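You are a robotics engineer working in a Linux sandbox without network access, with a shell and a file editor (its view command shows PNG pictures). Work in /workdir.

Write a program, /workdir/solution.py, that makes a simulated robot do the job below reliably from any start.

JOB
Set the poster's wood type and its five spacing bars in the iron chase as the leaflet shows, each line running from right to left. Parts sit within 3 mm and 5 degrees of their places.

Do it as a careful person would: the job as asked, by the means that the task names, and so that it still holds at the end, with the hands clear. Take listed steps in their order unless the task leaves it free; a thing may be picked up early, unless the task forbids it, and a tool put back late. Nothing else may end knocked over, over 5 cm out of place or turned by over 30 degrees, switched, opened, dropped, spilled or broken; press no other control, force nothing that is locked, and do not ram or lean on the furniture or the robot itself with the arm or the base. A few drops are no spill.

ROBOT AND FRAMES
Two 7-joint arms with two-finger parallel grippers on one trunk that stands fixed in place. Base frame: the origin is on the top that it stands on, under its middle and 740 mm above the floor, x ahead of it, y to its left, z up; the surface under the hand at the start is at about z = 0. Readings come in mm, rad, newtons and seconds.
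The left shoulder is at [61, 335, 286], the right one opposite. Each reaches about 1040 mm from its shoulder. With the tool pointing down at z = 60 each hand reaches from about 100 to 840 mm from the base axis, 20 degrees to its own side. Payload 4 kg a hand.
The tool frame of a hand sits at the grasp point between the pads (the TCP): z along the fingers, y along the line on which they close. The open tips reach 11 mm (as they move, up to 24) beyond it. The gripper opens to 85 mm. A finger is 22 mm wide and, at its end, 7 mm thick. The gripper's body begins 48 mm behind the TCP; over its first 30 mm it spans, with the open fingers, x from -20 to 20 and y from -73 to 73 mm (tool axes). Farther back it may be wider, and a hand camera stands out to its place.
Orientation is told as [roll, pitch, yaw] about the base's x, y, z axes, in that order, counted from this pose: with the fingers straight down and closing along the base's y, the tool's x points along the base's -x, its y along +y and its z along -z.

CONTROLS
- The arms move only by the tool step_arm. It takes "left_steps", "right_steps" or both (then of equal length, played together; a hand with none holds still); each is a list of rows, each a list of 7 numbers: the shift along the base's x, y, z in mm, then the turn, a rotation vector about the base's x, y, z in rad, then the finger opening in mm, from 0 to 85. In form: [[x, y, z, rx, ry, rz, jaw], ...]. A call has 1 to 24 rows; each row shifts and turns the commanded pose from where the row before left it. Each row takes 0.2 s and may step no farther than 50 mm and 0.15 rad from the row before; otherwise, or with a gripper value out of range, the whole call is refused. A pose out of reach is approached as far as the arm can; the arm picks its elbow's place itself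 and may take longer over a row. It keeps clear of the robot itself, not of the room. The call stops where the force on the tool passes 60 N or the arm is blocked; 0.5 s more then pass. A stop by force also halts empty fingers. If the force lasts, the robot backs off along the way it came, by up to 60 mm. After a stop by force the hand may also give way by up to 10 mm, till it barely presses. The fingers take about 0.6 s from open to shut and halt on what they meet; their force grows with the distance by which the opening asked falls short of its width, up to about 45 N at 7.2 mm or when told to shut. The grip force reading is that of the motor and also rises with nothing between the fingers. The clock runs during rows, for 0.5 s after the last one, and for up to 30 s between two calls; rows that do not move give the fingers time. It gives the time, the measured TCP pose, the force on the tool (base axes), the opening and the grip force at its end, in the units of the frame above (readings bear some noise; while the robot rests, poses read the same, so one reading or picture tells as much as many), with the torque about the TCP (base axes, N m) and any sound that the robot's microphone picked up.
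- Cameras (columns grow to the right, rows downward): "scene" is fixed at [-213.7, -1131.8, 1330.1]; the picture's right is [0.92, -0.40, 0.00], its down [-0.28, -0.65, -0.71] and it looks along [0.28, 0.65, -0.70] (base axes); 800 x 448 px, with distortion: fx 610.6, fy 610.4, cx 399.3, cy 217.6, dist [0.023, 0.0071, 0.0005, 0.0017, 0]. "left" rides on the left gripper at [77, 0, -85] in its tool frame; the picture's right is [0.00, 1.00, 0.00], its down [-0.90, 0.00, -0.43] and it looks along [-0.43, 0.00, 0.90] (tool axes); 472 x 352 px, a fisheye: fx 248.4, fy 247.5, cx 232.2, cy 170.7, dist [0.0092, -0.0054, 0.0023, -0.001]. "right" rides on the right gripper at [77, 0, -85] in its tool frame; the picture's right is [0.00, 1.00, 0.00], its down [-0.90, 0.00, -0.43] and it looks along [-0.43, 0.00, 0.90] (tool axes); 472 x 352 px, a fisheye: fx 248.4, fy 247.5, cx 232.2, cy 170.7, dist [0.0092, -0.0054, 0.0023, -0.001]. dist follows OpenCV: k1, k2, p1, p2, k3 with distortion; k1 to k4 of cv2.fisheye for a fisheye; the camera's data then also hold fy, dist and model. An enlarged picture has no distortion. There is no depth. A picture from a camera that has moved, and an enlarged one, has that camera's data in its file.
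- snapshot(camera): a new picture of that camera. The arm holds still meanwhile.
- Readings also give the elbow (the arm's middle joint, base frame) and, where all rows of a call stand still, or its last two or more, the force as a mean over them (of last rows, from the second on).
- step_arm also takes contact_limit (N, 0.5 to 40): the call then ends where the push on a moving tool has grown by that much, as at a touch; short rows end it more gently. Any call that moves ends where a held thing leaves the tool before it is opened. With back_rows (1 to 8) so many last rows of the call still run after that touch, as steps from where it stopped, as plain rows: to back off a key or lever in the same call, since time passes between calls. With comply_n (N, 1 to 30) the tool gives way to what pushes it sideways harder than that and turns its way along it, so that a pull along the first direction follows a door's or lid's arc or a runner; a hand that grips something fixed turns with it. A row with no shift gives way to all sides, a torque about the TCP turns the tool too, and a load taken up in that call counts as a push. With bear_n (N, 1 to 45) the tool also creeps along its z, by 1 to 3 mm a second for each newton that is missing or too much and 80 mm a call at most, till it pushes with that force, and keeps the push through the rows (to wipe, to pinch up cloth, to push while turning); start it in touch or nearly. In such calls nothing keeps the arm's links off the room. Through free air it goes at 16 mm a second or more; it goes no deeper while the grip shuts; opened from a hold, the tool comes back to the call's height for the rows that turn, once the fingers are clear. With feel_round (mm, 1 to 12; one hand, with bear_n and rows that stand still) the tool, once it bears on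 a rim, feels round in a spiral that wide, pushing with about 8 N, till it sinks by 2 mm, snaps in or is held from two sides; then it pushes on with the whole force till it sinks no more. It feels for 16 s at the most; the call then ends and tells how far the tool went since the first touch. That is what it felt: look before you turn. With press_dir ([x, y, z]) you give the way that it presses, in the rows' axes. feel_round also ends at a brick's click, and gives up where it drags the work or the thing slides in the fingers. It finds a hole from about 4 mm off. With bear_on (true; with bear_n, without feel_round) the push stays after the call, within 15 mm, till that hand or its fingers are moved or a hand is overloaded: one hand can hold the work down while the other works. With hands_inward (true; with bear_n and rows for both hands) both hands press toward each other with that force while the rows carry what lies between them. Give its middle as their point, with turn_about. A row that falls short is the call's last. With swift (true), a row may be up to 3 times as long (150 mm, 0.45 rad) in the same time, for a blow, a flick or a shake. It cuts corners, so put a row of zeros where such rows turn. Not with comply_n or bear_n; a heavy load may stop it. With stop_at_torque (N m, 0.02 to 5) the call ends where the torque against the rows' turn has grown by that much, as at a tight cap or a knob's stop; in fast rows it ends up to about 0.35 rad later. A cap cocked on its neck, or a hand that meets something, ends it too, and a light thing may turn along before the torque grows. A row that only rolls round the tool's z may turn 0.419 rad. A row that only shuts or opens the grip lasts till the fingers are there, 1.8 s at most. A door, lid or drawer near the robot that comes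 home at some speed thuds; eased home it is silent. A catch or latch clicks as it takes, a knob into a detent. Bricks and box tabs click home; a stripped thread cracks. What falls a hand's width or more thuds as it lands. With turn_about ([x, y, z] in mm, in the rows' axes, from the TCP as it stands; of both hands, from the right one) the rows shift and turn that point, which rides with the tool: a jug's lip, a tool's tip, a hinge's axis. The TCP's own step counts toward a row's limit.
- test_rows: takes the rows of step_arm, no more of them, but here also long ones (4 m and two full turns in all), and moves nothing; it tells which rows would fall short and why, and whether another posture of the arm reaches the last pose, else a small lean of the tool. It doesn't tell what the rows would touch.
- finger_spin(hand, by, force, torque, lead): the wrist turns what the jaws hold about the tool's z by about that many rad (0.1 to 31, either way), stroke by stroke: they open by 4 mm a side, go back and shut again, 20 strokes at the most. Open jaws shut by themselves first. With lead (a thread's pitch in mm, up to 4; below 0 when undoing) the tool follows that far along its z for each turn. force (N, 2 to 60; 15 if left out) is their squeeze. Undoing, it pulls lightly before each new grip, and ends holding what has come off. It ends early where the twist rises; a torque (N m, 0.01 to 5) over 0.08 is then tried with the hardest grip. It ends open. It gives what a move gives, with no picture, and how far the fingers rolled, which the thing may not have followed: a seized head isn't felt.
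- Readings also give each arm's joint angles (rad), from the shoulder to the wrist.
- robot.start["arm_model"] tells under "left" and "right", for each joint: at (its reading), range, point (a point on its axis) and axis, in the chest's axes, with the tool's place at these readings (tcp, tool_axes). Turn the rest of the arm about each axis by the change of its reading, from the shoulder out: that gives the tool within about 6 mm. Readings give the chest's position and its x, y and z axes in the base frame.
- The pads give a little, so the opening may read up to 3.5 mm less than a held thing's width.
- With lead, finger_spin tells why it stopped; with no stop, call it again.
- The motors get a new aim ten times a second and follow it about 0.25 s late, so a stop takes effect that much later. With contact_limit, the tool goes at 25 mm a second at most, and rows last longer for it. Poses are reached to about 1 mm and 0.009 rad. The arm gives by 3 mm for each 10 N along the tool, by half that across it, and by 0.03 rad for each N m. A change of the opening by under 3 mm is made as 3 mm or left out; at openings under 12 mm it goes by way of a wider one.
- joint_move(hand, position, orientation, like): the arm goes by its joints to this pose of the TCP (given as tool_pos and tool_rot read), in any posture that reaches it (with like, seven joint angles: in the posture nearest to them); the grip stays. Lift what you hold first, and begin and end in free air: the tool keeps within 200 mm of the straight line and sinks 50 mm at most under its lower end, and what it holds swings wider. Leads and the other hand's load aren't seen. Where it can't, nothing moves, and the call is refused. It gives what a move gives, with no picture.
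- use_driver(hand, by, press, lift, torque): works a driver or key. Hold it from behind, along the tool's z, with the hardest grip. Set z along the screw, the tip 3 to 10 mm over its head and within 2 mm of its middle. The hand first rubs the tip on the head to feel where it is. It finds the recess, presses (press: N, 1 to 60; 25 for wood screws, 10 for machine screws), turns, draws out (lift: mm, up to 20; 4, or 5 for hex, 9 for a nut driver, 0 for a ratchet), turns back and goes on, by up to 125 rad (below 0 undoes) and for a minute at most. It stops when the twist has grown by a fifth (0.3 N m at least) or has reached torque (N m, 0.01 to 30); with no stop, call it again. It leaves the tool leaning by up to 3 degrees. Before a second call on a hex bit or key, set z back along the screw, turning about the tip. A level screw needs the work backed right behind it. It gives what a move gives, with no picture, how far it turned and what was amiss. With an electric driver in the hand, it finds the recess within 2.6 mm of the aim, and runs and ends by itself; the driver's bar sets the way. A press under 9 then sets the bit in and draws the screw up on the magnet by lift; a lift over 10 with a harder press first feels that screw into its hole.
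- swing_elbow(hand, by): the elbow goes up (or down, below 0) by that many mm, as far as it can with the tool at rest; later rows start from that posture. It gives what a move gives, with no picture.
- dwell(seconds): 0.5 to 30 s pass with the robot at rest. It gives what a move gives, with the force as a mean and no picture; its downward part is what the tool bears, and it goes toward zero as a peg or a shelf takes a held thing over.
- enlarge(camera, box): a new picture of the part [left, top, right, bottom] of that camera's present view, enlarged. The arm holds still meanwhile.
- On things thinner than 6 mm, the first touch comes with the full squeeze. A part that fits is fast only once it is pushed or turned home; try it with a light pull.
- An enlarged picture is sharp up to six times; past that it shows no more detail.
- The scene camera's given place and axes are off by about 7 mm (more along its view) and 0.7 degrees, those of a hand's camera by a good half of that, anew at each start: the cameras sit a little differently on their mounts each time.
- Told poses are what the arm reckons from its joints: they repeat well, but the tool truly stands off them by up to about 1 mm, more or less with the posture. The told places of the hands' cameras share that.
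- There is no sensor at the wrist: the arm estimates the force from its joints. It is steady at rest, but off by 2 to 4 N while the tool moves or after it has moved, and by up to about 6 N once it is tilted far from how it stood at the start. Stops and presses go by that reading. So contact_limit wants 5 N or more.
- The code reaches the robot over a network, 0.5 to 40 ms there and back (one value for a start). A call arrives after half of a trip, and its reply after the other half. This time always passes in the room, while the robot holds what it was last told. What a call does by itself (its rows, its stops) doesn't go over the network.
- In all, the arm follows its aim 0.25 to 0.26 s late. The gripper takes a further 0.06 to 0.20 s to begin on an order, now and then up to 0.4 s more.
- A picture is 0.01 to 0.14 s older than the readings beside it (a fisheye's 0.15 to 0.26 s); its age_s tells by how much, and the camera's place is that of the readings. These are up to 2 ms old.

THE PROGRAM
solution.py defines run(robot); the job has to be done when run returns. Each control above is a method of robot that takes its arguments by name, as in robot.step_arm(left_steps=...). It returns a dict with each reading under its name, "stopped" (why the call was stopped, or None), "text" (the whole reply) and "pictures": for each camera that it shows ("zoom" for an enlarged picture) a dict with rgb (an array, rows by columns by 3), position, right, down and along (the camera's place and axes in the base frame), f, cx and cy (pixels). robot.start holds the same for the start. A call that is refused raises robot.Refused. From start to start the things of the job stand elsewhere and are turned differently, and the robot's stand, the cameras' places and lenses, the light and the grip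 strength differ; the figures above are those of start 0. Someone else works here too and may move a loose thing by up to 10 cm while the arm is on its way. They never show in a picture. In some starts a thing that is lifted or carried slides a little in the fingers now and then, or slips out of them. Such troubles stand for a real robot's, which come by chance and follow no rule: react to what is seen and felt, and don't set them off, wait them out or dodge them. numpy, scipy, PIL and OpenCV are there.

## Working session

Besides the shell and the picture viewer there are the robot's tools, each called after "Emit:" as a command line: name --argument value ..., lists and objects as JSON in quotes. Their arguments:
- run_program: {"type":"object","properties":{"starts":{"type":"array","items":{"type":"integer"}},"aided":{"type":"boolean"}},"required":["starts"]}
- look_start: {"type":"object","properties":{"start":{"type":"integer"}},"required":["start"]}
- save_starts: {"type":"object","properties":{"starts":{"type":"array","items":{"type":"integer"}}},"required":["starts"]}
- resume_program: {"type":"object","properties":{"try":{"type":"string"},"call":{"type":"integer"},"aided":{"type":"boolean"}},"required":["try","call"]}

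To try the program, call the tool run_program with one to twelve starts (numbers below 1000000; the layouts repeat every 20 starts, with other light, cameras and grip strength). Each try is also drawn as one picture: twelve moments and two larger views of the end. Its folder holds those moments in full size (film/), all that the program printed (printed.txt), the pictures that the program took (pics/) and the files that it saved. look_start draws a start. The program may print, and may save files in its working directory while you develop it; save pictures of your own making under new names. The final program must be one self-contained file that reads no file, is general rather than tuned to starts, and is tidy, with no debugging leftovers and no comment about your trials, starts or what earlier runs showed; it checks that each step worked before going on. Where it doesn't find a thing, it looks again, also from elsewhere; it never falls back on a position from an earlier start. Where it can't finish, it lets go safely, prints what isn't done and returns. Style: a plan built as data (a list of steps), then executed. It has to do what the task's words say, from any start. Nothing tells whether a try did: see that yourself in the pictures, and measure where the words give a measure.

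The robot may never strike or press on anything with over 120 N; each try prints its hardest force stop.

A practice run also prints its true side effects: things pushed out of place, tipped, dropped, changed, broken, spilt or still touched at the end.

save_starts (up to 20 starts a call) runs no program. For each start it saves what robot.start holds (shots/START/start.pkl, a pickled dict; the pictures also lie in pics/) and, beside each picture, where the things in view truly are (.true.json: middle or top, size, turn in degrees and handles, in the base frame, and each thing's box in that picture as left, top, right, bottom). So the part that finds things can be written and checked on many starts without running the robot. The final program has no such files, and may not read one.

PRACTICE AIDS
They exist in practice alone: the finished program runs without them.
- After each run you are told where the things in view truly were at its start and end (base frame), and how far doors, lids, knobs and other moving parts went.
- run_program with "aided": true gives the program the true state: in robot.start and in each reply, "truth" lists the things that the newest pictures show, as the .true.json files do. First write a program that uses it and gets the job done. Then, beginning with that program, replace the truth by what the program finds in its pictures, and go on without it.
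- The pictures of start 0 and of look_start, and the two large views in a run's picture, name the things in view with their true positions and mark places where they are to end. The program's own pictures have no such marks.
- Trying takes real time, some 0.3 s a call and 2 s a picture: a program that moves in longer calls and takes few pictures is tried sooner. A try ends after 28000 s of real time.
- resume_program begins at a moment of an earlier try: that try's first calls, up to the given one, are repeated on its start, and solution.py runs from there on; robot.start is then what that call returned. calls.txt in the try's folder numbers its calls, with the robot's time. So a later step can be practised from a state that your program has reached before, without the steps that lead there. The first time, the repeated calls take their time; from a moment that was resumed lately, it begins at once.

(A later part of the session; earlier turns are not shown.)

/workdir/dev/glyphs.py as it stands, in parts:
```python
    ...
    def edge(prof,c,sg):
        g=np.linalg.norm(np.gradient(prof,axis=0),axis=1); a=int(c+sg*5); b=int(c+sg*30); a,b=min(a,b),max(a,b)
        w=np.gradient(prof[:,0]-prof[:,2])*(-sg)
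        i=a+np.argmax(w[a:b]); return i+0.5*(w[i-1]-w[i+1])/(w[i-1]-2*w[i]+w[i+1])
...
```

```bash
cd /workdir; cat > src/10_models.py <<'EOF'
"""Set a poster's wood type and spacing bars in the iron chase, as the leaflet shows.

Lengths are in mm, angles in rad, poses are 4x4 matrices in the base frame. A part's own frame
lies in the middle of its foot: X to the reader's right, Y to the top of the poster, Z up.
"""
from dataclasses import dataclass

import cv2
import numpy as np
from scipy.optimize import least_squares
from scipy.spatial.transform import Rotation

# ---------------------------------------------------------------- the parts

TYPE_WIDTH = {"A": 34, "T": 27, "E": 26, "L": 25, "I": 16, "R": 29, "O": 30, "U": 28, "V": 31, "!": 12}
TYPE_LENGTH, TYPE_BODY, TYPE_HEIGHT = 45.0, 21.0, 24.0
SIZE = {"chase": (249.0, 171.0, 21.0), "short bar": (16.0, 139.0, 16.0), "long bar": (184.0, 16.0, 16.0),
        **{kind: (width - 0.3, TYPE_LENGTH, TYPE_BODY) for kind, width in TYPE_WIDTH.items()}}
CHASE_WELL, CHASE_FLOOR = (219.0, 141.0), 5.0


def arc(centre_y, half_x, half_y, start, end):
    """Points on a slightly squared ellipse, from one angle to another in degrees."""
    angles = np.radians(np.linspace(start, end, abs(end - start) // 15 + 1))
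    x, y = (np.sign(v) * np.abs(v) ** 0.9 for v in (np.cos(angles), np.sin(angles)))
    return list(zip(half_x * x, centre_y + half_y * y))


# The mirrored faces of the type; the ink lies to the left of each outline.
GLYPHS = {
    "A": [[(14.8, -20), (3.6, 20), (-3.6, 20), (-14.8, -20), (-8.8, -20), (-5.9, -9.8), (5.9, -9.8), (8.8, -20)],
          [(-4.3, -3.4), (0, 13.3), (4.3, -3.4)]],
    "T": [[(-2.85, -20), (2.85, -20), (2.85, 13.6), (11.5, 13.6), (11.5, 20), (-11.5, 20), (-11.5, 13.6),
           (-2.85, 13.6)]],
    "E": [[(11, -20), (11, 20), (-10, 20), (-10, 13.6), (5.3, 13.6), (5.3, 3.4), (-8.9, 3.4), (-8.9, -3),
           (5.3, -3), (5.3, -13.6), (-11, -13.6), (-11, -20)]],
    "L": [[(-10.5, -20), (10.5, -20), (10.5, 20), (4.7, 20), (4.7, -13.6), (-10.5, -13.6)]],
    "I": [[(4.5, -20), (4.5, 20), (-4.5, 20), (-4.5, -20)]],
    "R": [[(12.4, -20), (12.4, 20), (-1, 20), (-6.2, 18.9), (-8.5, 17.3), (-10.3, 14.2), (-11.2, 11), (-11.2, 7),
           (-10.5, 3), (-8.4, -1.1), (-5.5, -3.6), (-12.4, -20), (-6.4, -20), (-0.2, -4.9), (6.7, -4.9), (6.7, -20)],
          [(6.6, 1.7), (-1, 1.7), (-3.9, 2.7), (-5.3, 4.8), (-5.3, 10.3), (-4.2, 12.3), (-1.2, 13.6), (6.6, 13.6)]],
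    "O": [arc(0, 13, 19.9, 0, 345), arc(0, 7.6, 13.7, 345, 0)],
    "U": [arc(-6, 11.85, 13.9, 180, 360) + [(11.85, 20), (6.3, 20)] + arc(-5, 6.3, 8.6, 360, 180)
          + [(-6.3, 20), (-11.85, 20)]],
    "V": [[(-2.9, -20), (2.9, -20), (13.4, 20), (7.5, 20), (0, -12.5), (-7.5, 20), (-13.4, 20)]],
    "!": [[(3.9, -20), (3.9, -12.3), (-3.9, -12.3), (-3.9, -20)], [(3.2, -8.1), (4, 20), (-4, 20), (-3.2, -8.1)]],
}


def height_of(kind):
    return TYPE_HEIGHT if kind in GLYPHS else SIZE[kind][2]


def inked(kind, points):
    """Which of these XY points of a type block lie on its raised letter."""
    inside = np.zeros(points.shape[:-1], bool)
    x, y = points[..., 0], points[..., 1]
    for outline in GLYPHS[kind]:
        for (x0, y0), (x1, y1) in zip(outline, outline[1:] + outline[:1]):
            if y0 != y1:
                inside ^= ((y0 > y) != (y1 > y)) & (x < x0 + (y - y0) * (x1 - x0) / (y1 - y0))
    return inside


# ---------------------------------------------------------------- poses


def pose_of(position=(0, 0, 0), turn=(0, 0, 0)):
    pose = np.eye(4)
    pose[:3, :3] = Rotation.from_rotvec(turn).as_matrix()
    pose[:3, 3] = position
    return pose


def level(x, y, z, yaw=0.0):
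    return pose_of((x, y, z), (0, 0, yaw))


def carry(pose, points):
    return np.asarray(points, float) @ pose[:3, :3].T + pose[:3, 3]


def inverse(pose):
    return np.linalg.inv(pose)


def turn_of(pose):
    return Rotation.from_matrix(pose[:3, :3]).as_rotvec()


def yaw_of(pose):
    return float(np.arctan2(pose[1, 0] - pose[0, 1], pose[0, 0] + pose[1, 1]))


def tilt_of(pose):
    return float(np.arccos(np.clip(pose[2, 2], -1, 1)))


def wrap(angle, period=2 * np.pi):
    return (angle + period / 2) % period - period / 2


def box_of(kind, pose):
    """A part's bounds as (pose, low corner, high corner)."""
    x, y, _ = SIZE[kind]
    return pose, np.array([-x / 2, -y / 2, 0]), np.array([x / 2, y / 2, height_of(kind)])


def corners_of(box):
    pose, low, high = box
    return carry(pose, [(x, y, z) for x in (low[0], high[0]) for y in (low[1], high[1]) for z in (low[2], high[2])])


def rim_boxes(pose):
    (x, y, z), (well_x, well_y) = SIZE["chase"], CHASE_WELL
    spans = [(-x, -y, -well_x, y), (well_x, -y, x, y), (-x, -y, x, -well_y), (-x, well_y, x, y)]
    return [(pose, np.array([x0 / 2, y0 / 2, 0]), np.array([x1 / 2, y1 / 2, z])) for x0, y0, x1, y1 in spans]


def tip_reach(opening):
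    """How far the finger tips reach beyond the TCP."""
    return float(np.interp(opening, (0, 16, 30, 45, 52, 65, 85), (24, 24.3, 23.7, 21.9, 20.6, 17.7, 11.3)))


def gripper_boxes(tool, opening):
    """Pads, knuckles, links and body of a gripper; `tool` has z up and the camera on its -x side."""
    half, tip = opening / 2, -tip_reach(opening)
    boxes = [(tool, np.array([-38, -45, 48]), np.array([38, 45, 140]))]
    for x, y0, y1, z in ((11, half, half + 7.5, tip), (14, half, half + 16, tip + 24), (20, half - 2, 75, tip + 34)):
        boxes += [(tool, np.array([-x, y0, z]), np.array([x, y1, 48])),
                  (tool, np.array([-x, -y1, z]), np.array([x, -y0, 48]))]
    return boxes


EOF
cat > src/20_vision.py <<'EOF'
# ---------------------------------------------------------------- pictures

INK, IRON, WOOD, CREASE = range(4)


class View:
    """A picture with the pose of its camera and the boxes of the gripper that stands in it."""

    def __init__(self, picture, pose, gripper=()):
        self.rgb = cv2.GaussianBlur(picture["rgb"].astype(np.float32), (0, 0), 0.7)
        self.pose, self.gripper = pose, list(gripper)
        self.focal = np.array([picture["f"], picture.get("fy", picture["f"])], float)
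        self.centre = np.array([picture["cx"], picture["cy"]], float)
        self.fisheye = np.array(picture["dist"], float) if picture.get("model") == "fisheye" else None

    @property
    def eye(self):
        return self.pose[:3, 3]

    def project(self, points):
        local = (points - self.eye) @ self.pose[:3, :3]
        if self.fisheye is None:
            return local[..., :2] / np.maximum(local[..., 2:], 1) * self.focal + self.centre
        off_axis = np.maximum(np.linalg.norm(local[..., :2], axis=-1, keepdims=True), 1e-9)
        angle = np.arctan2(off_axis, local[..., 2:])
        bent = angle * (1 + sum(k * angle ** (2 * i + 2) for i, k in enumerate(self.fisheye)))
        return local[..., :2] / off_axis * bent * self.focal + self.centre

    def sample(self, pixels):
        pixels = pixels.astype(np.float32)
        return cv2.remap(self.rgb, pixels[..., 0], pixels[..., 1], cv2.INTER_LINEAR, borderMode=cv2.BORDER_REPLICATE)

    def shows(self, points, boxes=(), margin=0.8):
        """Which points lie in the picture with no box between them and the camera."""
        pixels = self.project(points)
        seen = np.all((pixels > 4) & (pixels < np.array(self.rgb.shape[1::-1]) - 5), axis=-1)
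        if self.fisheye is not None:
            seen &= np.linalg.norm((pixels - self.centre) / self.focal, axis=-1) < 0.95
        for pose, low, high in self.gripper + list(boxes):
            eye = (self.eye - pose[:3, 3]) @ pose[:3, :3]
            ray = (points - self.eye) @ pose[:3, :3] + 1e-9
            a, b = (low - margin - eye) / ray, (high + margin - eye) / ray
            enter, leave = np.minimum(a, b).max(axis=-1), np.maximum(a, b).min(axis=-1)
            seen &= ~((enter < leave) & (enter < 0.985) & (leave > 0))
        return seen

    def pixel_size(self, point):
        return float(np.linalg.norm(point - self.eye) / self.focal[0])


def warmth(rgb):
    """Wood is warm in light and shade alike; ink and iron are not."""
    return (rgb[..., 0] - rgb[..., 2]) / (rgb[..., 0] + rgb[..., 2] + 16)


def along(start, end, spacing, margin):
    length = np.linalg.norm(end - start)
    count = max(1, int((length - 2 * margin) / spacing))
    inset = min(margin / length, 0.4)
    share = inset + (1 - 2 * inset) * (np.arange(count) + 0.5) / count
    return start + share[:, None] * (end - start), np.tile((end - start) / length, (count, 1))


def model_edges(kind, eye):
    """Samples on the edges seen from `eye` (part frame): points, directions, outward normals, sorts."""
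    found = []

    def add(points, directions, outward, sort):
        found.append((points, directions, np.tile(outward, (len(points), 1)), np.full(len(points), sort)))

    x, y, z = SIZE[kind]
    low, high = np.array([-x / 2, -y / 2, 0]), np.array([x / 2, y / 2, z])
    spacing = 1.6 if kind in GLYPHS else 3.0
    for axis in range(3):
        for sides in ((0, 0), (0, 1), (1, 0), (1, 1)):
            start, outward, facing = low.copy(), np.zeros(3), 0
            for other, side in zip(((axis + 1) % 3, (axis + 2) % 3), sides):
                start[other], outward[other] = (high if side else low)[other], 2 * side - 1
                facing += int((eye[other] - start[other]) * outward[other] > 0)
            if facing:
                end = start.copy()
                end[axis] = high[axis]
                sort = CREASE if facing == 2 else IRON if kind == "chase" else WOOD
                add(*along(start, end, spacing if high[axis] - low[axis] > 50 else 1.6, 1.5), outward, sort)
    if kind == "chase":
        ring = np.array([(1, 1), (-1, 1), (-1, -1), (1, -1)]) * CHASE_WELL / 2
        for a, b in zip(ring, np.roll(ring, -1, axis=0)):
            add(*along(np.r_[a, z], np.r_[b, z], spacing, 3), np.r_[-(a + b), 0], CREASE)
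    for outline in GLYPHS.get(kind, ()) if eye[2] > TYPE_HEIGHT + 5 else ():
        for a, b in zip(np.array(outline, float), np.roll(outline, -1, axis=0)):
            outward = np.array([b[1] - a[1], a[0] - b[0], 0]) / np.linalg.norm(b - a)
            wall_seen = outward[:2] @ (eye[:2] - a) > 0
            top = TYPE_BODY if wall_seen else TYPE_HEIGHT
            points, directions = along(np.r_[a, top], np.r_[b, top], 1.2, 0.8)
            beside = points + 0.9 * outward
            other = TYPE_BODY + TYPE_HEIGHT - top
            through = beside + (eye - beside) * ((other - top) / (eye[2] - top))
            free = ~inked(kind, through) & ~inked(kind, beside)
            if not wall_seen:
                free &= np.all(np.abs(through[:, :2]) < high[:2] + 0.3, axis=1)
            add(points[free], directions[free], outward, INK)
    return [np.concatenate(column) for column in zip(*found)]


@dataclass
class Match:
    """Edge samples of a part, each with the pixel where the picture shows that edge."""
    view: View
    points: np.ndarray
    normals: np.ndarray
    pixels: np.ndarray
    weights: np.ndarray
    sorts: np.ndarray

    def misses(self, pose):
        return np.sum((self.view.project(carry(pose, self.points)) - self.pixels) * self.normals, axis=1)


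def match_edges(view, kind, pose, radius, boxes=(), creases=True):
    """Search across each model edge, up to `radius` pixels, for the step in colour that belongs there."""
    points, directions, outward, sorts = model_edges(kind, carry(inverse(pose), view.eye))
    keep = view.shows(carry(pose, points), boxes) & (creases | (sorts != CREASE))
    if keep.sum() < 8:
        return None
    points, directions, outward, sorts = points[keep], directions[keep], outward[keep], sorts[keep]
    pixels = view.project(carry(pose, points))
    tangents = view.project(carry(pose, points + 0.1 * directions)) - pixels
    tangents /= np.linalg.norm(tangents, axis=1, keepdims=True) + 1e-12
    normals = tangents[:, ::-1] * (1, -1)
    normals *= np.where(np.sum((view.project(carry(pose, points + 0.1 * outward)) - pixels) * normals, 1) < 0, -1, 1)[:, None]

    pad = 5
    steps = np.arange(-int(2 * radius) - pad, int(2 * radius) + pad + 1) / 2
    lines = pixels[:, None] + steps[:, None] * normals[:, None]
    profile = sum(view.sample(lines + shift * tangents[:, None]) for shift in (-1.5, 0, 1.5)) / 3
    slope = np.linalg.norm(profile[:, 2:] - profile[:, :-2], axis=2)[:, pad - 2:2 - pad]
    inner, outer = profile[:, :-2 * pad], profile[:, 2 * pad:]
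    warmer = warmth(inner) - warmth(outer)
    brighter = np.log((inner.sum(2) + 30) / (outer.sum(2) + 30))
    sort = sorts[:, None]
    gate = np.select([sort == INK, sort == IRON, sort == WOOD],
                     [np.clip(-warmer / 0.1, 0, 1), np.clip(-brighter / 0.4, 0, 1), np.clip(0.25 + warmer / 0.05, 0, 1)], 0.6)
    before, here, after = slope[:, :-2], slope[:, 1:-1], slope[:, 2:]
    contrast = here / (profile[:, pad:-pad].mean(2) + 40)
    strength = gate * np.clip((contrast - 0.02) / 0.12, 0, 1) * ((here >= before) & (here > after))
    offsets = steps[pad:-pad]
    best = np.argmax(strength * contrast ** 0.3 * np.exp(-0.5 * (offsets / radius) ** 2), axis=1)
    at = np.arange(len(points)), best
    fraction = 0.25 * (before[at] - after[at]) / np.minimum(before[at] - 2 * here[at] + after[at], -1e-6)
    found = pixels + (offsets[best] + np.clip(fraction, -0.25, 0.25))[:, None] * normals
    return Match(view, points, normals, found, strength[at], sorts)


@dataclass
class Fit:
    pose: np.ndarray
    quality: float


def fit_part(views, kind, guess, spread, boxes=(), search=None):
    """Refine a pose by its edges. `spread`: how far the guess may be off along and about the part's axes."""
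    spread = np.array(spread, float)
    pivot = pose_of((0, 0, height_of(kind) / 2))

    def posed(change):
        return guess @ pivot @ pose_of(change[:3], change[3:]) @ inverse(pivot)

    change = np.zeros(6)
    search = 2.5 * spread[:2].max() if search is None else search
    for share in (1, 0.6, 0.3, 0.15, 0, 0):
        radii = [max(2.0, share * search / view.pixel_size(guess[:3, 3])) for view in views]
        pairs = [(match_edges(view, kind, posed(change), radius, boxes, share < 0.5), radius)
                 for view, radius in zip(views, radii)]
        pairs = [(match, radius) for match, radius in pairs if match]
        if not pairs:
            return Fit(guess, 0.0)
        weights = np.concatenate([match.weights for match, _ in pairs])
        scale = np.concatenate([np.full(len(match.points), radius / 4) for match, radius in pairs])

        def misses(at):
            pose = posed(at)
            return np.concatenate([match.misses(pose) for match, _ in pairs])

        base = misses(change)
        slopes = np.stack([(misses(change + 1e-4 * unit) - base) / 1e-4 for unit in np.eye(6)], axis=1)
        step = np.zeros(6)
        for widen in (3, 2, 1, 1, 1):
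            trust = weights / (1 + ((base + slopes @ step) / (widen * scale)) ** 2) / (3 * scale) ** 2
            step = -np.linalg.solve((slopes.T * trust) @ slopes + np.diag(spread ** -2.0),
                                    (slopes.T * trust) @ base + change / spread ** 2)
        change = change + step
    pose = posed(change)
    telling = np.concatenate([match.sorts == (INK if (match.sorts == INK).sum() > 10 else IRON if kind == "chase" else WOOD)
                              for match, _ in pairs])
    tolerance = np.concatenate([np.full(len(match.points), max(1.0, 0.3 / match.view.pixel_size(pose[:3, 3])))
                                for match, _ in pairs])
    good = (np.abs(misses(change)) < tolerance) * np.clip(3 * weights, 0, 1)
    return Fit(pose, float(good[telling].sum() / max(telling.sum(), 15)))


EOF
cat > dev/lib.py <<'EOF'
import pickle, json, sys, glob, os
for f in ('10_models','20_vision'): exec(compile(open(f'/workdir/src/{f}.py').read(),f,'exec'))
np.set_printoptions(suppress=True,precision=2,linewidth=170)
def told(p):
    T=np.eye(4); T[:3,:3]=Rotation.from_matrix(np.array([p['right'],p['down'],p['along']]).T).as_matrix(); T[:3,3]=p['position']; return T
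def toolpose(l):
    T=np.eye(4); T[:3,:3]=Rotation.from_euler('xyz',l['rot']).as_matrix(); T[:3,3]=l['pos']; return T
def draw(view,items,K=2,boxes=()):
    im=cv2.resize(view.rgb.astype(np.uint8),None,fx=K,fy=K,interpolation=cv2.INTER_CUBIC)
    for kind,pose in items:
        P,_,_,S=model_edges(kind,carry(inverse(pose),view.eye)); W=carry(pose,P); k=view.shows(W,boxes)
        for u,s in zip(view.project(W[k]),S[k]):
            cv2.circle(im,tuple((((u+.5)*K-.5)*16).astype(int).tolist()),14,[(0,255,0),(255,0,255),(0,80,255),(255,255,0)][s],-1,cv2.LINE_AA,4)
    return im
def sheet(ims,n,path='/tmp/a.png'):
    h=max(i.shape[0] for i in ims); w=max(i.shape[1] for i in ims)
    out=np.zeros((h*((len(ims)+n-1)//n),w*n,3),np.uint8)
    for k,i in enumerate(ims): out[k//n*h:k//n*h+i.shape[0],k%n*w:k%n*w+i.shape[1]]=i
    cv2.imwrite(path,out[...,::-1])
EOF
cat > dev/cal0.py <<'EOF'
exec(open('/workdir/dev/lib.py').read())
L=pickle.load(open('runs/007_start2/log.pkl','rb'))
C=level(260,128,12,-np.pi/2)
for h in ('left','right'):
    ls=[l for l in L if l['h']==h and l['tag']=='chase']
    V=[View(l['pic'],told(l['pic']),gripper_boxes(toolpose(l),l['op'])) for l in ls]
    F=[fit_part([v],'chase',C,[4,4,4,.01,.01,.02]) for v in V]
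    for v,f in zip(V,F):
        d=inverse(C)@f.pose
        m=match_edges(v,'chase',f.pose,2); r=m.misses(f.pose)*v.pixel_size(C[:3,3])
        def med(k):
            k=k&(m.weights>.2); return np.median(r[k]) if k.sum()>5 else np.nan
        P=np.abs(m.points); top=m.points[:,2]==21
        print(h,'f%4d'%v.focal[0],'q%.2f'%f.quality,d[:3,3],turn_of(d)*1000,'outX outY inX inY',np.array([med((m.sorts==IRON)&(P[:,0]==124.5)),med((m.sorts==IRON)&(P[:,1]==85.5)),med(top&(P[:,0]==109.5)),med(top&(P[:,1]==70.5))]))
    def res(x):
        out=[]
        for v,f in zip(V,F):
            seen=v.pose@pose_of(x[:3],x[3:6])@inverse(v.pose)@f.pose
            d=inverse(level(*x[6:10]))@seen
            out+=[*(d[:3,3]/.5),*(turn_of(d)/.002)]
        return np.r_[out,x[:3]/4,x[3:6]/.01]
    s=least_squares(res,np.r_[np.zeros(6),260,128,12,-np.pi/2])
    print(s.x[:3],s.x[3:6]*1000,s.x[6:9],s.x[9]+np.pi/2); print((s.fun[:-6].reshape(-1,6)*[.5,.5,.5,2,2,2]).std(0))
    pickle.dump(pose_of(s.x[:3],s.x[3:6]),open(f'dev/cal2_{h}.pkl','wb'))
EOF
python3 dev/cal0.py
```

```text
left f 363 q1.00 [-2.48 -1.8  -5.26] [-1.4   4.56  6.31] outX outY inX inY [-0.07 -0.03 -0.29 -0.64]
left f 355 q1.00 [-2.36 -3.55 -4.74] [2.84 6.58 4.41] outX outY inX inY [-0.08 -0.01 -0.31 -0.66]
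left f 573 q1.00 [-0.43  0.83 -5.43] [2.8  1.23 7.33] outX outY inX inY [-0.02 -0.07 -0.14 -0.7 ]
left f 442 q1.00 [-0.1   0.94 -5.19] [ 4.29 -1.03  6.42] outX outY inX inY [-0.09 -0.02 -0.16 -0.69]
left f 248 q1.00 [-0.33  0.44 -6.21] [2.88 0.63 5.81] outX outY inX inY [-0.14 -0.08 -0.5  -0.58]
left f 440 q1.00 [-2.25  1.4  -4.61] [ 6.23 -1.33  3.98] outX outY inX inY [-0.05 -0.02 -0.03 -0.59]
left f 248 q1.00 [-0.72 -0.18 -5.72] [ 0.92 -0.21  5.59] outX outY inX inY [-0.09 -0.07 -0.31 -0.6 ]
left f 353 q1.00 [ 2.15 -0.96 -5.38] [ 1.96 -4.69  7.53] outX outY inX inY [-0.09 -0.04 -0.37 -0.76]
left f 248 q1.00 [ 0.92  0.16 -5.16] [0.54 0.22 5.35] outX outY inX inY [  nan -0.07  0.01 -0.71]
[-1.    2.18 -4.16] [-0.05 -6.36  5.88] [258.37 128.01  11.3 ] -0.0017637171069635471
[0.44 0.25 0.34 1.69 1.01 0.7 ]
right f 360 q1.00 [ 2.08 -2.19 -1.87] [-1.58 -4.77 -7.65] outX outY inX inY [-0.01 -0.07 -0.33 -0.54]
right f 354 q1.00 [ 2.25 -2.89 -0.43] [-0.33 -8.57 -3.43] outX outY inX inY [-0.02 -0.06 -0.34 -0.64]
right f 573 q1.00 [-2.4  -3.28 -2.18] [-5.37  3.66 -6.08] outX outY inX inY [-0.   -0.11 -0.21 -0.6 ]
right f 442 q1.00 [-2.43 -2.51 -1.68] [-7.47  2.28 -6.73] outX outY inX inY [-0.08 -0.03 -0.16 -0.7 ]
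right f 248 q1.00 [-2.13 -2.92 -3.05] [-5.1   6.24 -6.77] outX outY inX inY [-0.05 -0.23 -0.36 -0.51]
right f 439 q1.00 [-2.89 -2.12 -0.48] [-7.66  0.62 -3.49] outX outY inX inY [-0.04 -0.05 -0.18 -0.62]
right f 248 q1.00 [-2.6  -1.78 -1.63] [-5.36  1.85 -6.64] outX outY inX inY [-0.05 -0.08 -0.13 -0.66]
right f 353 q1.00 [-2.85  2.34 -1.68] [ 1.32  6.3  -6.15] outX outY inX inY [-0.05 -0.06 -0.28 -0.72]
right f 248 q1.00 [-1.25 -2.02 -1.82] [ 0.23  2.57 -8.84] outX outY inX inY [  nan -0.06 -0.02 -0.78]
[ 0.69  2.39 -1.26] [-2.38  7.51 -3.62] [260.05 128.    12.39] -0.0002499995803133537
[0.35 0.28 0.46 2.02 1.54 0.88]
```

```bash
cd /workdir
cat > dev/meas.py <<'EOF'
exec(open('/workdir/dev/lib.py').read())
L=pickle.load(open('runs/004_start2/log.pkl','rb'))
z=[l for l in L if l['box']==[182,121,282,221]]
for j,(su,sv) in zip((8,9,10,11),((1,1),(-1,1),(-1,-1),(1,-1))):
    p=z[j]['pic']; im=p['rgb'].astype(float).mean(2); s=(p['position'][2]+4.2-32.3)/p['f']
    for name,prof,c in (('X',(im[330:450] if sv>0 else im[20:140]).mean(0),p['cx']),('Y',(im[:,330:400] if su>0 else im[:,70:140]).mean(1),p['cy'])):
        g=np.gradient(cv2.GaussianBlur(prof[None],(0,0),.6)[0]); a=np.abs(g)
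        pk=[i for i in range(60,420) if a[i]>a[i-1] and a[i]>=a[i+1] and a[i]>1.0]
        print(j,name,[(round(float((i+.5*(a[i-1]-a[i+1])/(a[i-1]-2*a[i]+a[i+1])-c)*s),2),round(float(g[i]))) for i in pk])
L=pickle.load(open('runs/007_start2/log.pkl','rb'))
C=level(260,128,12,-np.pi/2)
for h in ('left','right'):
    K=pickle.load(open(f'dev/cal2_{h}.pkl','rb'))
    for l in [l for l in L if l['h']==h and l['tag']=='chase' and l['pic']['f']>300]:
        v=View(l['pic'],told(l['pic'])@K,gripper_boxes(toolpose(l),l['op']))
        c=fit_part([v],'chase',C,[4,4,4,.01,.01,.02]).pose
        for kind,xy in (('short bar',(285,296)),('long bar',(385,128)),('short bar',(285,-152))):
            g=c@inverse(C)@level(*xy,12,-np.pi/2)
            f=fit_part([v],kind,g,[1,1,.01,1e-4,1e-4,.02],search=2)
            m=match_edges(v,kind,f.pose,2)
            if m is None or f.quality<.3: continue
            r=m.misses(f.pose)*v.pixel_size(g[:3,3]); ax=0 if kind=='long bar' else 1
            o=[]
            for a in (ax,1-ax):
              for sg in (-1,1):
                k=(m.points[:,a]==sg*SIZE[kind][a]/2)&(m.weights>.2)&(m.sorts==WOOD)
                o.append(np.median(r[k]) if k.sum()>4 else np.nan)
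            print(h,kind,'q%.2f'%f.quality,(inverse(g)@f.pose)[:2,3],'len %.2f wid %.2f'%(SIZE[kind][ax]-o[0]-o[1],16-o[2]-o[3]))
EOF
python3 dev/meas.py
```

```text
8 X [(-13.01, 1), (-12.57, -19), (-12.04, -20), (3.02, -6), (4.02, -1)]
8 Y [(-24.56, -1), (-23.03, -4), (-22.13, -3), (-21.1, -2), (-19.49, -2), (-18.6, -1), (-17.99, -19), (-17.5, 3), (-2.09, -6)]
9 X [(-0.29, 18), (-0.01, -7), (0.33, 9), (0.73, -18), (15.72, -3), (16.18, 9), (19.02, 1)]
9 Y [(-22.78, -3), (-22.35, -3), (-21.75, -4), (-21.47, -4), (-20.48, -2), (-18.98, -2), (-18.64, -2), (-17.2, -14), (-16.7, 3), (-1.38, -6), (-0.95, 6)]
10 X [(-0.05, 14), (0.47, 3), (0.88, -14), (15.94, -4), (16.37, 13), (16.92, -1)]
10 Y [(-9.73, -1), (-7.76, -1), (-7.19, -1), (-3.98, 3), (-3.41, 5), (12.17, 30), (12.94, 1), (14.85, 1), (18.56, 1)]
11 X [(-21.2, -1), (-20.7, -2), (-13.6, -24), (-13.09, -16), (2.01, -8), (2.77, 3), (3.25, -2)]
11 Y [(-6.36, -1), (-2.66, 4), (-2.08, 5), (13.51, 33), (14.17, 2), (16.13, 1), (19.89, 1), (22.53, -1)]
left short bar q0.87 [-0.73  0.07] len nan wid 14.86
left long bar q0.88 [0.18 0.66] len 183.77 wid 15.85
left short bar q1.00 [-0.83  0.05] len nan wid nan
left long bar q1.00 [0.  0.3] len nan wid nan
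left long bar q0.89 [0.09 0.5 ] len 183.80 wid 15.87
left long bar q0.89 [-0.01  0.58] len 183.84 wid 15.79
left long bar q0.90 [0.2  0.64] len nan wid 15.86
left short bar q1.00 [-0.69 -0.  ] len nan wid nan
left long bar q0.84 [0.1  0.26] len 183.40 wid 15.75
right short bar q0.85 [-0.45 -0.13] len nan wid 14.76
right long bar q0.95 [0.05 0.58] len 183.63 wid 15.72
right short bar q1.00 [-0.79 -0.  ] len nan wid nan
right long bar q1.00 [0.   0.38] len nan wid nan
right long bar q0.91 [-0.05  0.46] len 183.95 wid 15.81
right long bar q0.89 [-0.16  0.5 ] len 183.90 wid 15.72
right long bar q0.92 [0.07 0.56] len nan wid 15.71
right short bar q1.00 [-0.62  0.01] len nan wid nan
right long bar q0.86 [-0.03  0.25] len nan wid 15.65
```

```bash
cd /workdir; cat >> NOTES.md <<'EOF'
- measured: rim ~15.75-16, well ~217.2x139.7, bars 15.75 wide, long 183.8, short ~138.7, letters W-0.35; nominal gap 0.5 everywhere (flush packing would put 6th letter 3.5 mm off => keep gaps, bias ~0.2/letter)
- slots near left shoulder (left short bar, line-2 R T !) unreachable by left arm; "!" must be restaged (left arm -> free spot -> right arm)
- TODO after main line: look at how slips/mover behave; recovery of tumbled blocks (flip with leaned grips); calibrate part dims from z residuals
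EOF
python3 - <<'EOF'
s=open('src/10_models.py').read()
a=s.index('TYPE_WIDTH = '); b=s.index('def arc(')
s=s[:a]+'''TYPE_WIDTH = {"A": 33.7, "T": 26.7, "E": 25.7, "L": 24.7, "I": 15.7, "R": 28.7, "O": 29.7, "U": 27.7, "V": 30.7,
              "!": 11.7}
TYPE_LENGTH, TYPE_BODY, TYPE_HEIGHT = 45.0, 21.0, 24.0
BAR, GAP = 15.75, 0.5
SIZE = {"chase": (249.0, 171.0, 21.0), "short bar": (BAR, 138.7, 16.0), "long bar": (183.8, BAR, 16.0),
        **{kind: (width, TYPE_LENGTH, TYPE_BODY) for kind, width in TYPE_WIDTH.items()}}
CHASE_WELL, CHASE_FLOOR = (217.3, 139.7), 5.0
SYMMETRIC = ("chase", "short bar", "long bar", "I", "O")


'''+s[b:]
s=s.replace("np.array([-38, -45, 48]), np.array([38, 45, 140]))]","np.array([-20, -75, 48]), np.array([20, 75, 78]))]")
s=s.replace('''def rim_boxes(pose):''','''def overlap(first, second, margin=0.0):
    """Whether two boxes come within about `margin` of each other (separating axes)."""
    a, b = first[0][:3, :3].T, second[0][:3, :3].T
    axes = np.vstack([a, b, np.cross(a[:, None], b[None]).reshape(-1, 3)])
    lengths = np.linalg.norm(axes, axis=1)
    axes = axes[lengths > 0.05] / lengths[lengths > 0.05, None]
    p, q = corners_of(first) @ axes.T, corners_of(second) @ axes.T
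    return bool(np.all((p.min(0) < q.max(0) + margin) & (q.min(0) < p.max(0) + margin)))


def rim_boxes(pose):''')
open('src/10_models.py','w').write(s)
EOF
cat > src/30_detect.py <<'EOF'
# ---------------------------------------------------------------- finding things

WORK_AREA = (60, 560, -600, 600)


@dataclass(eq=False)
class Part:
    kind: str
    pose: np.ndarray

    @property
    def box(self):
        return box_of(self.kind, self.pose)

    @property
    def middle(self):
        return carry(self.pose, (0, 0, height_of(self.kind) / 2))


class TopView:
    """The pictures laid flat on a level plane, each place from the camera that is most nearly over it."""

    def __init__(self, views, area, z, cell):
        self.cell = cell
        self.x, self.y = np.meshgrid(np.arange(area[0], area[1], cell), np.arange(area[2], area[3], cell))
        points = np.stack([self.x, self.y, np.full(self.x.shape, z)], axis=-1)
        self.rgb = np.zeros(points.shape, np.float32)
        slant = np.full(self.x.shape, np.inf)
        for view in views:
            own = np.linalg.norm(points[..., :2] - view.eye[:2], axis=-1) / (view.eye[2] - z)
            better = view.shows(points, margin=3) & (own < slant)
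            self.rgb[better], slant[better] = view.sample(view.project(points))[better], own[better]
        self.seen = np.isfinite(slant)

    def search(self, feature, template, half, angles, floor, least):
        """Peaks (score, x, y, yaw) of the correlation with a turned template; it is NaN where it doesn't care."""
        feature = np.where(self.seen, feature, np.median(feature[self.seen]) if self.seen.any() else 0).astype(np.float32)
        reach = int(np.hypot(*half) / self.cell) + 1
        fine = (np.arange(2 * (2 * reach + 1)) - 2 * reach - 0.5) * self.cell / 2
        grid = np.stack(np.meshgrid(fine, fine), axis=-1)
        best, best_yaw = np.zeros_like(feature), np.zeros_like(feature)
        for yaw in angles:
            local = grid @ level(0, 0, 0, yaw)[:2, :2]
            values = template(local).astype(np.float32)
            window = np.all(np.abs(local) < half, axis=-1) & np.isfinite(values)
            values = np.where(window, values - values[window].mean(), 0)
            kernel, window = (cv2.resize(k.astype(np.float32), None, fx=0.5, fy=0.5, interpolation=cv2.INTER_AREA)
                              for k in (values, window))
            mean, square = (cv2.filter2D(f, -1, window / window.sum()) for f in (feature, feature ** 2))
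            scatter = np.sqrt((np.maximum(square - mean ** 2, 0) + floor ** 2) * window.sum())
            score = cv2.filter2D(feature, -1, kernel / np.linalg.norm(kernel)) / scatter
            best_yaw[score > best] = yaw
            best = np.maximum(best, score)
        peaks = (best == cv2.dilate(best, np.ones((7, 7)))) & (best > least)
        return sorted(zip(best[peaks].tolist(), self.x[peaks], self.y[peaks], best_yaw[peaks].tolist()), reverse=True)


def turns(step, full=360):
    return np.radians(np.arange(0, full, step))


def inside(points, half_x, half_y):
    return (np.abs(points[..., 0]) < half_x) & (np.abs(points[..., 1]) < half_y)


def find_chase(views, z):
    """The chase's pose, with the top of the poster away from the robot, or None."""
    top = TopView(views, WORK_AREA, z + SIZE["chase"][2], 4)
    x, y = np.array(SIZE["chase"][:2]) / 2
    peaks = top.search(-np.log(top.rgb[..., 0] + 30),
                       lambda p: np.where(inside(p, x - 15, y - 15), np.nan, inside(p, x, y)),
                       (x + 12, y + 12), turns(3, 180), 0.1, 0.45)
    for _, px, py, yaw in peaks[:3]:
        guess = level(px, py, z, yaw - np.pi)
        nearest = min(views, key=lambda view: -view.shows(carry(guess, model_edges("chase", (0, 0, 300))[0])).sum())
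        fit = fit_part([nearest], "chase", guess, (5, 5, 6, 0.01, 0.01, 0.04))
        if fit.quality > 0.6:
            return fit.pose
    return None


def redness(rgb):
    red, green, blue = np.moveaxis(np.log(rgb + 10), -1, 0)
    return (red + blue) / 2 - green


def candidates(views, area, z):
    """Rough (score, kind, pose) guesses of the upright type and the bars in an area."""
    found = []
    top = TopView(views, area, z + TYPE_HEIGHT - 1, 2)
    ink = -np.clip(warmth(top.rgb), 0.02, 0.22)
    for kind in GLYPHS:
        half = (max(SIZE[kind][0] / 2 + 1, 10), TYPE_LENGTH / 2 + 2)
        peaks = top.search(ink, lambda p: inked(kind, p), half, turns(7.5, 180 if kind in SYMMETRIC else 360), 0.02, 0.5)
        found += [(score, kind, level(x, y, z, yaw)) for score, x, y, yaw in peaks[:10]]
    top = TopView(views, area, z + BAR - 3, 2.5)
    for kind, feature in (("short bar", redness(top.rgb)), ("long bar", warmth(top.rgb))):
        x, y = np.array(SIZE[kind][:2]) / 2 + 1
        peaks = top.search(feature, lambda p: inside(p, x, y), (x + 9, y + 9), turns(2.5, 180), 0.01, 0.4)
        found += [(score, kind, level(x, y, z, yaw)) for score, x, y, yaw in peaks[:8]]
    return found


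def best_views(views, kind, pose, count=2):
    """The pictures that show the most of a part, the steepest first."""
    corners = corners_of(box_of(kind, pose))
    points = np.vstack([corners, (corners + corners.mean(0)) / 2])

    def merit(view):
        return view.shows(points).mean() - 0.3 * np.linalg.norm(view.eye[:2] - pose[:2, 3]) / view.eye[2]

    return [view for view in sorted(views, key=merit, reverse=True)[:count] if view.shows(points).mean() > 0.3]


def find_parts(views, area, z, known=()):
    """The parts that lie in an area, other than the `known` boxes."""
    rated = []
    for score, kind, guess in candidates(views, area, z):
        near = best_views(views, kind, guess, 1 if kind in GLYPHS else 2)
        if near and not any(overlap(box_of(kind, guess), box, -4) for box in known):
            fit = fit_part(near, kind, guess, (2, 2, 2, 0.003, 0.003, 0.07 if kind in GLYPHS else 0.03), search=4)
            if fit.quality > 0.6:
                rated.append((score + fit.quality, Part(kind, fit.pose)))
    parts = []
    for _, part in sorted(rated, key=lambda pair: -pair[0]):
        if not any(overlap(part.box, other.box, -3) for other in parts):
            parts.append(part)
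    return parts


EOF
cat > src/40_arm.py <<'EOF'
# ---------------------------------------------------------------- the arms

HAND_LENGTH = 310.0             # from the wrist's middle to the TCP
WRIST_NEAREST, WRIST_FARTHEST = 250.0, 720.0
ROLL_MARGIN = 0.4               # kept from the ends of the wrist's roll
OPEN = 85.0


class Trouble(Exception):
    """A step didn't go as planned; the job looks again and carries on from what it finds."""


def camera_pose(picture):
    pose = pose_of(picture["position"])
    pose[:3, :3] = Rotation.from_matrix(np.array([picture[axis] for axis in ("right", "down", "along")]).T).as_matrix()
    return pose


def raised(pose, by):
    return pose_of((0, 0, by)) @ pose


@dataclass
class Shot:
    """A picture and the state of the arm that took it."""
    arm: "Arm"
    picture: dict
    tool: np.ndarray
    opening: float

    def view(self):
        return View(self.picture, self.tool @ self.arm.mount, gripper_boxes(self.tool, self.opening))


class Arm:
    """One arm. Its tool pose is as the robot tells it: z up along the fingers, y the closing line."""

    def __init__(self, robot, side):
        self.robot, self.side = robot, side
        start = robot.start
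        self.read(start)
        self.shoulder = (np.array(start["chest position"])
                         + np.array(start["arm_model"][side]["point"][1]) @ np.array(start["chest axes"]))
        self.lens = start["pictures"][side]
        self.mount = inverse(self.tool) @ camera_pose(self.lens)
        self.aim, self.jaw = self.tool.copy(), OPEN
        self.yaw = yaw_of(self.tool)
        self.holding = None

    def read(self, reply):
        self.tool = pose_of(reply[f"{self.side}_tool_pos"])
        self.tool[:3, :3] = Rotation.from_euler("xyz", reply[f"{self.side}_tool_rot"]).as_matrix()
        self.opening = reply[f"{self.side}_opening"]
        self.elbow = np.array(reply[f"{self.side}_elbow"])

    def wrist(self, tool):
        return carry(tool, (0, 0, HAND_LENGTH)) - self.shoulder

    def roll(self, tool):
        """How far the wrist is rolled from the one end of its range."""
        wrist = self.wrist(tool)
        return (np.arctan2(wrist[1], wrist[0]) - yaw_of(tool)) % (2 * np.pi)

    def reaches(self, *tools):
        return all(WRIST_NEAREST <= np.linalg.norm(self.wrist(tool)) <= WRIST_FARTHEST
                   and ROLL_MARGIN < self.roll(tool) < 2 * np.pi - ROLL_MARGIN for tool in tools)

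    def within_reach(self, tool):
        """The pose, shifted level toward or away from the shoulder as far as is needed to reach it."""
        wrist = self.wrist(tool)
        span = np.linalg.norm(wrist[:2])
        wanted = np.sqrt(max(np.clip(np.linalg.norm(wrist), WRIST_NEAREST - 2, WRIST_FARTHEST + 2) ** 2 - wrist[2] ** 2, 1))
        return pose_of((*(wrist[:2] * (wanted / span - 1)), 0)) @ tool

    def path(self, target, pace):
        """Poses from the present aim to the target, turning the way that the wrist allows."""
        wrist = self.wrist(target)
        yaw = np.arctan2(wrist[1], wrist[0]) - self.roll(target)
        leans = [turn_of(inverse(level(0, 0, 0, yaw_of(pose))) @ pose) for pose in (self.aim, target)]
        start_yaw = self.yaw + wrap(yaw_of(self.aim) - self.yaw)
        shift = target[:3, 3] - self.aim[:3, 3]
        swing = abs(yaw - start_yaw) + np.linalg.norm(leans[1] - leans[0])
        count = int(max(np.linalg.norm(shift) / pace, swing / 0.14)) + 1
        self.yaw = yaw
        return [self.within_reach(level(*(self.aim[:3, 3] + s * shift), start_yaw + s * (yaw - start_yaw))
                                  @ pose_of(turn=leans[0] + s * (leans[1] - leans[0])))
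                for s in np.arange(1, count + 1) / count]

    def send(self, rows, **options):
        reply = self.robot.step_arm(**{f"{self.side}_steps": [[float(v) for v in row] for row in rows]}, **options)
        self.read(reply)
        return reply

    def move(self, *targets, pace=35.0, touch=None, rest=0):
        """Go through the targets. False where a touch of `touch` newtons ended the move."""
        rows = []
        for target in targets:
            for pose in self.path(target, pace):
                shift, turn = pose[:3, 3] - self.aim[:3, 3], turn_of(pose @ inverse(self.aim))
                pieces = int(np.linalg.norm(shift) / 49) + 1
                rows += [[*shift / pieces, *turn / pieces, self.jaw]] * pieces
                self.aim = pose
        rows += [[0] * 6 + [self.jaw]] * rest
        stopped = None
        while rows and not stopped:
            stopped = self.send(rows[:24], **({"contact_limit": touch} if touch else {}))["stopped"]
            rows = rows[24:]
        miss = self.tool[:3, 3] - self.aim[:3, 3]
        twist = turn_of(self.tool @ inverse(self.aim))
        astray = np.linalg.norm(miss) > 3 or np.linalg.norm(twist) > 0.03
        if stopped or astray:
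            self.aim = self.tool.copy()
            wrist = self.wrist(self.tool)
            self.yaw = np.arctan2(wrist[1], wrist[0]) - self.roll(self.tool)
        else:
            self.aim[:3, :3] = pose_of(turn=0.3 * twist)[:3, :3] @ self.aim[:3, :3]
            self.aim[:3, 3] += 0.35 * miss
        self.check_hold()
        if (stopped and not touch) or (astray and not stopped):
            raise Trouble(f"the {self.side} arm didn't get there: {stopped or 'it fell short'}")
        return not stopped

    def settle(self, target, tolerance=0.3):
        """Correct the pose till the readings are on the target, or as near as the joints go."""
        for _ in range(4):
            if np.linalg.norm((self.tool - target)[:2, 3]) < tolerance and abs(wrap(yaw_of(self.tool) - yaw_of(target))) < 0.008:
                break
            self.move(target)

    def travel(self, target, height, rest=0):
        """Go to a pose with the TCP no lower than `height` on the way."""
        target = self.within_reach(target)
        up = raised(self.aim, max(0.0, height - self.aim[2, 3]))
        over = raised(target, max(0.0, height - target[2, 3]))
        stops = [pose for pose, near in ((up, self.aim), (over, target)) if pose[2, 3] - near[2, 3] > 1]
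        self.move(*stops, target, rest=rest)

    def set_jaw(self, opening):
        self.jaw = float(np.clip(opening, 0, OPEN))
        self.send([[0] * 6 + [self.jaw]] * 2)

    def check_hold(self):
        if self.holding and self.opening < self.holding - 5:
            self.holding = None
            raise Trouble("the part slipped out of the fingers")

    def let_go(self, by=6.0):
        self.holding = None
        self.set_jaw(self.opening + by)

    def shoot(self, points=None):
        """Take a picture: the whole view, or the part of it that holds these points."""
        if points is None:
            picture = self.robot.snapshot(camera=self.side)["pictures"][self.side]
        else:
            pixels = View(self.lens, self.tool @ self.mount).project(points)
            size = np.array(self.lens["rgb"].shape[1::-1])
            low = np.clip(pixels.min(0), 0, size - 40)
            high = np.clip(pixels.max(0), low + 40, size)
            picture = self.robot.enlarge(camera=self.side, box=[int(v) for v in (*low, *high)])["pictures"]["zoom"]
        return Shot(self, picture, self.tool.copy(), self.opening)


def around(kind, pose, margin):
    """Points that frame a part, for an enlarged picture."""
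    _, low, high = box_of(kind, pose)
    spans = [np.linspace(low[i] - margin, high[i] + margin, 3) for i in (0, 1)]
    return carry(pose, [(x, y, z) for x in spans[0] for y in spans[1] for z in (0, high[2])])


EOF
cat > src/50_job.py <<'EOF'
# ---------------------------------------------------------------- the plan


@dataclass(eq=False)
class Step:
    """One part and its place in the chase. `toward` points to where it is to close up."""
    kind: str
    x: float
    y: float
    toward: tuple
    bias: float = 0.0           # type keeps a little to the right, to leave room for the line's last block
    last: bool = False

    def __str__(self):
        return f"{self.kind} at ({self.x:.0f}, {self.y:.0f})"


def line_of_type(text, y):
    """The blocks of one line, from right to left."""
    steps, edge = [], SIZE["long bar"][0] / 2
    for index, kind in enumerate(text):
        steps.append(Step(kind, edge - TYPE_WIDTH[kind] / 2, y, (1, 0), 0.3 + 0.18 * index, index == len(text) - 1))
        edge -= TYPE_WIDTH[kind] + GAP
    return steps


SIDE_X, END_Y = (np.array(CHASE_WELL) - BAR) / 2 - GAP
LINE_Y = END_Y / 2
PLAN = [
    Step("short bar", SIDE_X, 0, (1, 0)),
    Step("short bar", -SIDE_X, 0, (-1, 0)),
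    Step("long bar", 0, END_Y, (0, 1)),
    Step("long bar", 0, -END_Y, (0, -1)),
    *line_of_type("ATELIER", LINE_Y),
    Step("long bar", 0, 0, (0, 1)),
    *line_of_type("OUVERT!", -LINE_Y),
]

# ---------------------------------------------------------------- the job

TOUCH = 6.0                     # N
SQUEEZE = 8.0                   # the jaws are told to close by this much past a part's width
PAD_WIDTH, FINGER_THICKNESS = 22.0, 7.2
TYPE_DEPTH, BAR_DEPTH = 6.0, 9.0    # how far the tips reach down a part's sides
STANDOFF = 12.0                 # room for a finger between a bar and its place
CLEARANCE = 10.0                # between a carried part and the tops of the rest
GOOD_PLACE, GOOD_TURN = 2.2, np.radians(3)


@dataclass
class Grip:
    """The tool's pose in the frame of the part, and the width between the pads."""
    arm: Arm
    hold: np.ndarray
    width: float


def hold_for(kind, axis, sign, depth, shift=0.0, lean=0.0):
    """A hold from above that closes along the part's X (0) or Y (1) axis."""
    along_axis = np.eye(3)[1 - axis] * shift
    tips = level(along_axis[0], along_axis[1], SIZE[kind][2] - depth, (axis - 1) * np.pi / 2 + (sign < 0) * np.pi)
    return tips @ pose_of(turn=(0, lean, 0)) @ pose_of((0, 0, tip_reach(SIZE[kind][axis])))


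class Job:
    def __init__(self, robot):
        self.robot = robot
        self.arms = [Arm(robot, side) for side in ("left", "right")]
        self.chase = None
        self.board = None           # outline of an area that is known to be the flat board
        self.loose = []
        self.placed = {}            # step -> pose in the chase's frame
        self.busy = None
        self.surveys = 0

    # ------------------------------------------------------------ the world

    @property
    def board_z(self):
        return self.chase[2, 3]

    def slot(self, step):
        return level(step.x, step.y, CHASE_FLOOR)

    def chase_boxes(self, without=None):
        return rim_boxes(self.chase) + [box_of(step.kind, self.chase @ pose) for step, pose in self.placed.items()
                                        if step is not without]

    def boxes(self, without=None):
        return self.chase_boxes(without) + [part.box for part in self.loose if part is not without]

    def travel_height(self, below=24.0):
        """The TCP's height at which what hangs this far below it clears everything."""
        return self.board_z + CHASE_FLOOR + TYPE_HEIGHT + CLEARANCE + below

    def park(self, arm):
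        outward = np.sign(arm.shoulder[1])
        arm.jaw = OPEN
        arm.travel(level(*(arm.shoulder[:2] + (230, outward * 270)), 300, -np.pi / 2 - 0.8 * (outward < 0)), 220)

    def use(self, arm):
        """Give this arm the bench; the other one stands aside."""
        if self.busy is not arm:
            for other in self.arms:
                if other is not arm:
                    self.park(other)
            if self.busy:
                arm.travel(level(*(arm.shoulder[:2] + (290, 0)), 220, -np.pi / 2), 220)
            self.busy = arm
        return arm

    def overview(self):
        """Pictures of the whole work area; each survey takes them from other places."""
        shift = (0, 70, -70)[self.surveys % 3]
        self.surveys += 1
        shots = []
        for arm in sorted(self.arms, key=lambda arm: arm is not self.busy):
            self.use(arm)
            arm.jaw = OPEN
            for y in np.sign(arm.shoulder[1]) * np.array([450, 270, 90]) + shift:
                arm.travel(level(310, y - 25, 240, -np.pi / 2) @ pose_of(turn=(0, 0.2, 0)), 200, rest=2)
                shots.append(arm.shoot(carry(arm.tool @ arm.mount, [(x, y, 100) for x in (-70, 0, 70) for y in (-55, 12)])))
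        return shots

    def list_parts(self, shots):
        views = [shot.view() for shot in shots]
        self.loose = find_parts(views, WORK_AREA, self.board_z, self.chase_boxes())
        if self.board is None:
            feet = [corners_of(box) for box in self.boxes() if abs(box[0][2, 3] - self.board_z) < 4]
            self.board = cv2.convexHull(np.vstack(feet)[:, :2].astype(np.float32))

    def survey(self):
        shots = self.overview()
        self.chase = self.same_way_round(find_chase([shot.view() for shot in shots], self.board_z))
        self.list_parts(shots)

    def same_way_round(self, pose):
        if pose is None:
            raise Trouble("the chase isn't in view")
        return pose @ level(0, 0, 0, np.pi * (abs(wrap(yaw_of(pose) - yaw_of(self.chase))) > np.pi / 2))

    def set_up(self):
        for _ in range(3):
            shots = self.overview()
            self.chase = find_chase([shot.view() for shot in shots], 10.0)
            if self.chase is not None:
                break
        else:
            raise Trouble("the chase isn't in view")
        for arm in sorted(self.arms, key=lambda arm: arm is not self.busy):
            self.calibrate(self.use(arm))
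        self.list_parts(shots)

    def vantage(self, arm, turn=0.0, lean=0.0):
        """A pose from which the camera sees the whole chase past the fingers."""
        flat = level(*self.chase[:3, 3], yaw_of(self.chase))
        poses = [flat @ level(0, 0, 0, turn + flip) @ pose_of((15 + 130 * lean, 0, 200), (0, lean, 0)) for flip in (0, np.pi)]
        return next((pose for pose in poses if arm.reaches(pose)), poses[0])

    def calibrate(self, arm):
        """Find how the camera truly sits on the hand, from views of the chase and one touch of its floor."""
        seen = []

        def sight(points):
            shot = arm.shoot(points)
            view = shot.view()
            fit = fit_part([view], "chase", self.chase, (4, 4, 4, 0.01, 0.01, 0.02))
            if fit.quality < 0.6:
                raise Trouble("the chase isn't where it was")
            seen.append((shot.tool, inverse(view.pose) @ fit.pose))
            self.chase = level(*fit.pose[:3, 3], yaw_of(fit.pose))

        arm.jaw = OPEN
        for turn, lean in ((-np.pi / 2, 0), (0, 0.4), (0, 0)):
            arm.travel(self.vantage(arm, turn, lean), 180, rest=2)
            sight(around("chase", self.chase, 12))
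        over = level(*self.chase[:3, 3], yaw_of(arm.aim))
        arm.jaw = TYPE_LENGTH
        arm.move(raised(over, 50))
        if arm.move(raised(over, 14), pace=2, touch=TOUCH):
            raise Trouble("the chase's floor wasn't felt")
        floor = arm.tool[2, 3] - tip_reach(arm.opening)
        arm.move(raised(over, 75), rest=2)
        sight(None)

        def misfit(x):
            mount, chase = arm.mount @ pose_of(x[:3], x[3:6]), level(*x[6:])
            errors = [inverse(chase) @ tool @ mount @ sighting for tool, sighting in seen]
            felt = (seen[-1][0] @ mount @ seen[-1][1])[2, 3] + CHASE_FLOOR - floor
            return np.concatenate([e[:3, 3] / 0.5 for e in errors] + [turn_of(e) / 0.002 for e in errors]
                                  + [[felt / 0.1], x[:3] / 5, x[3:6] / 0.015])

        solution = least_squares(misfit, np.r_[np.zeros(6), self.chase[:3, 3], yaw_of(self.chase)])
        arm.mount = arm.mount @ pose_of(solution.x[:3], solution.x[3:6])
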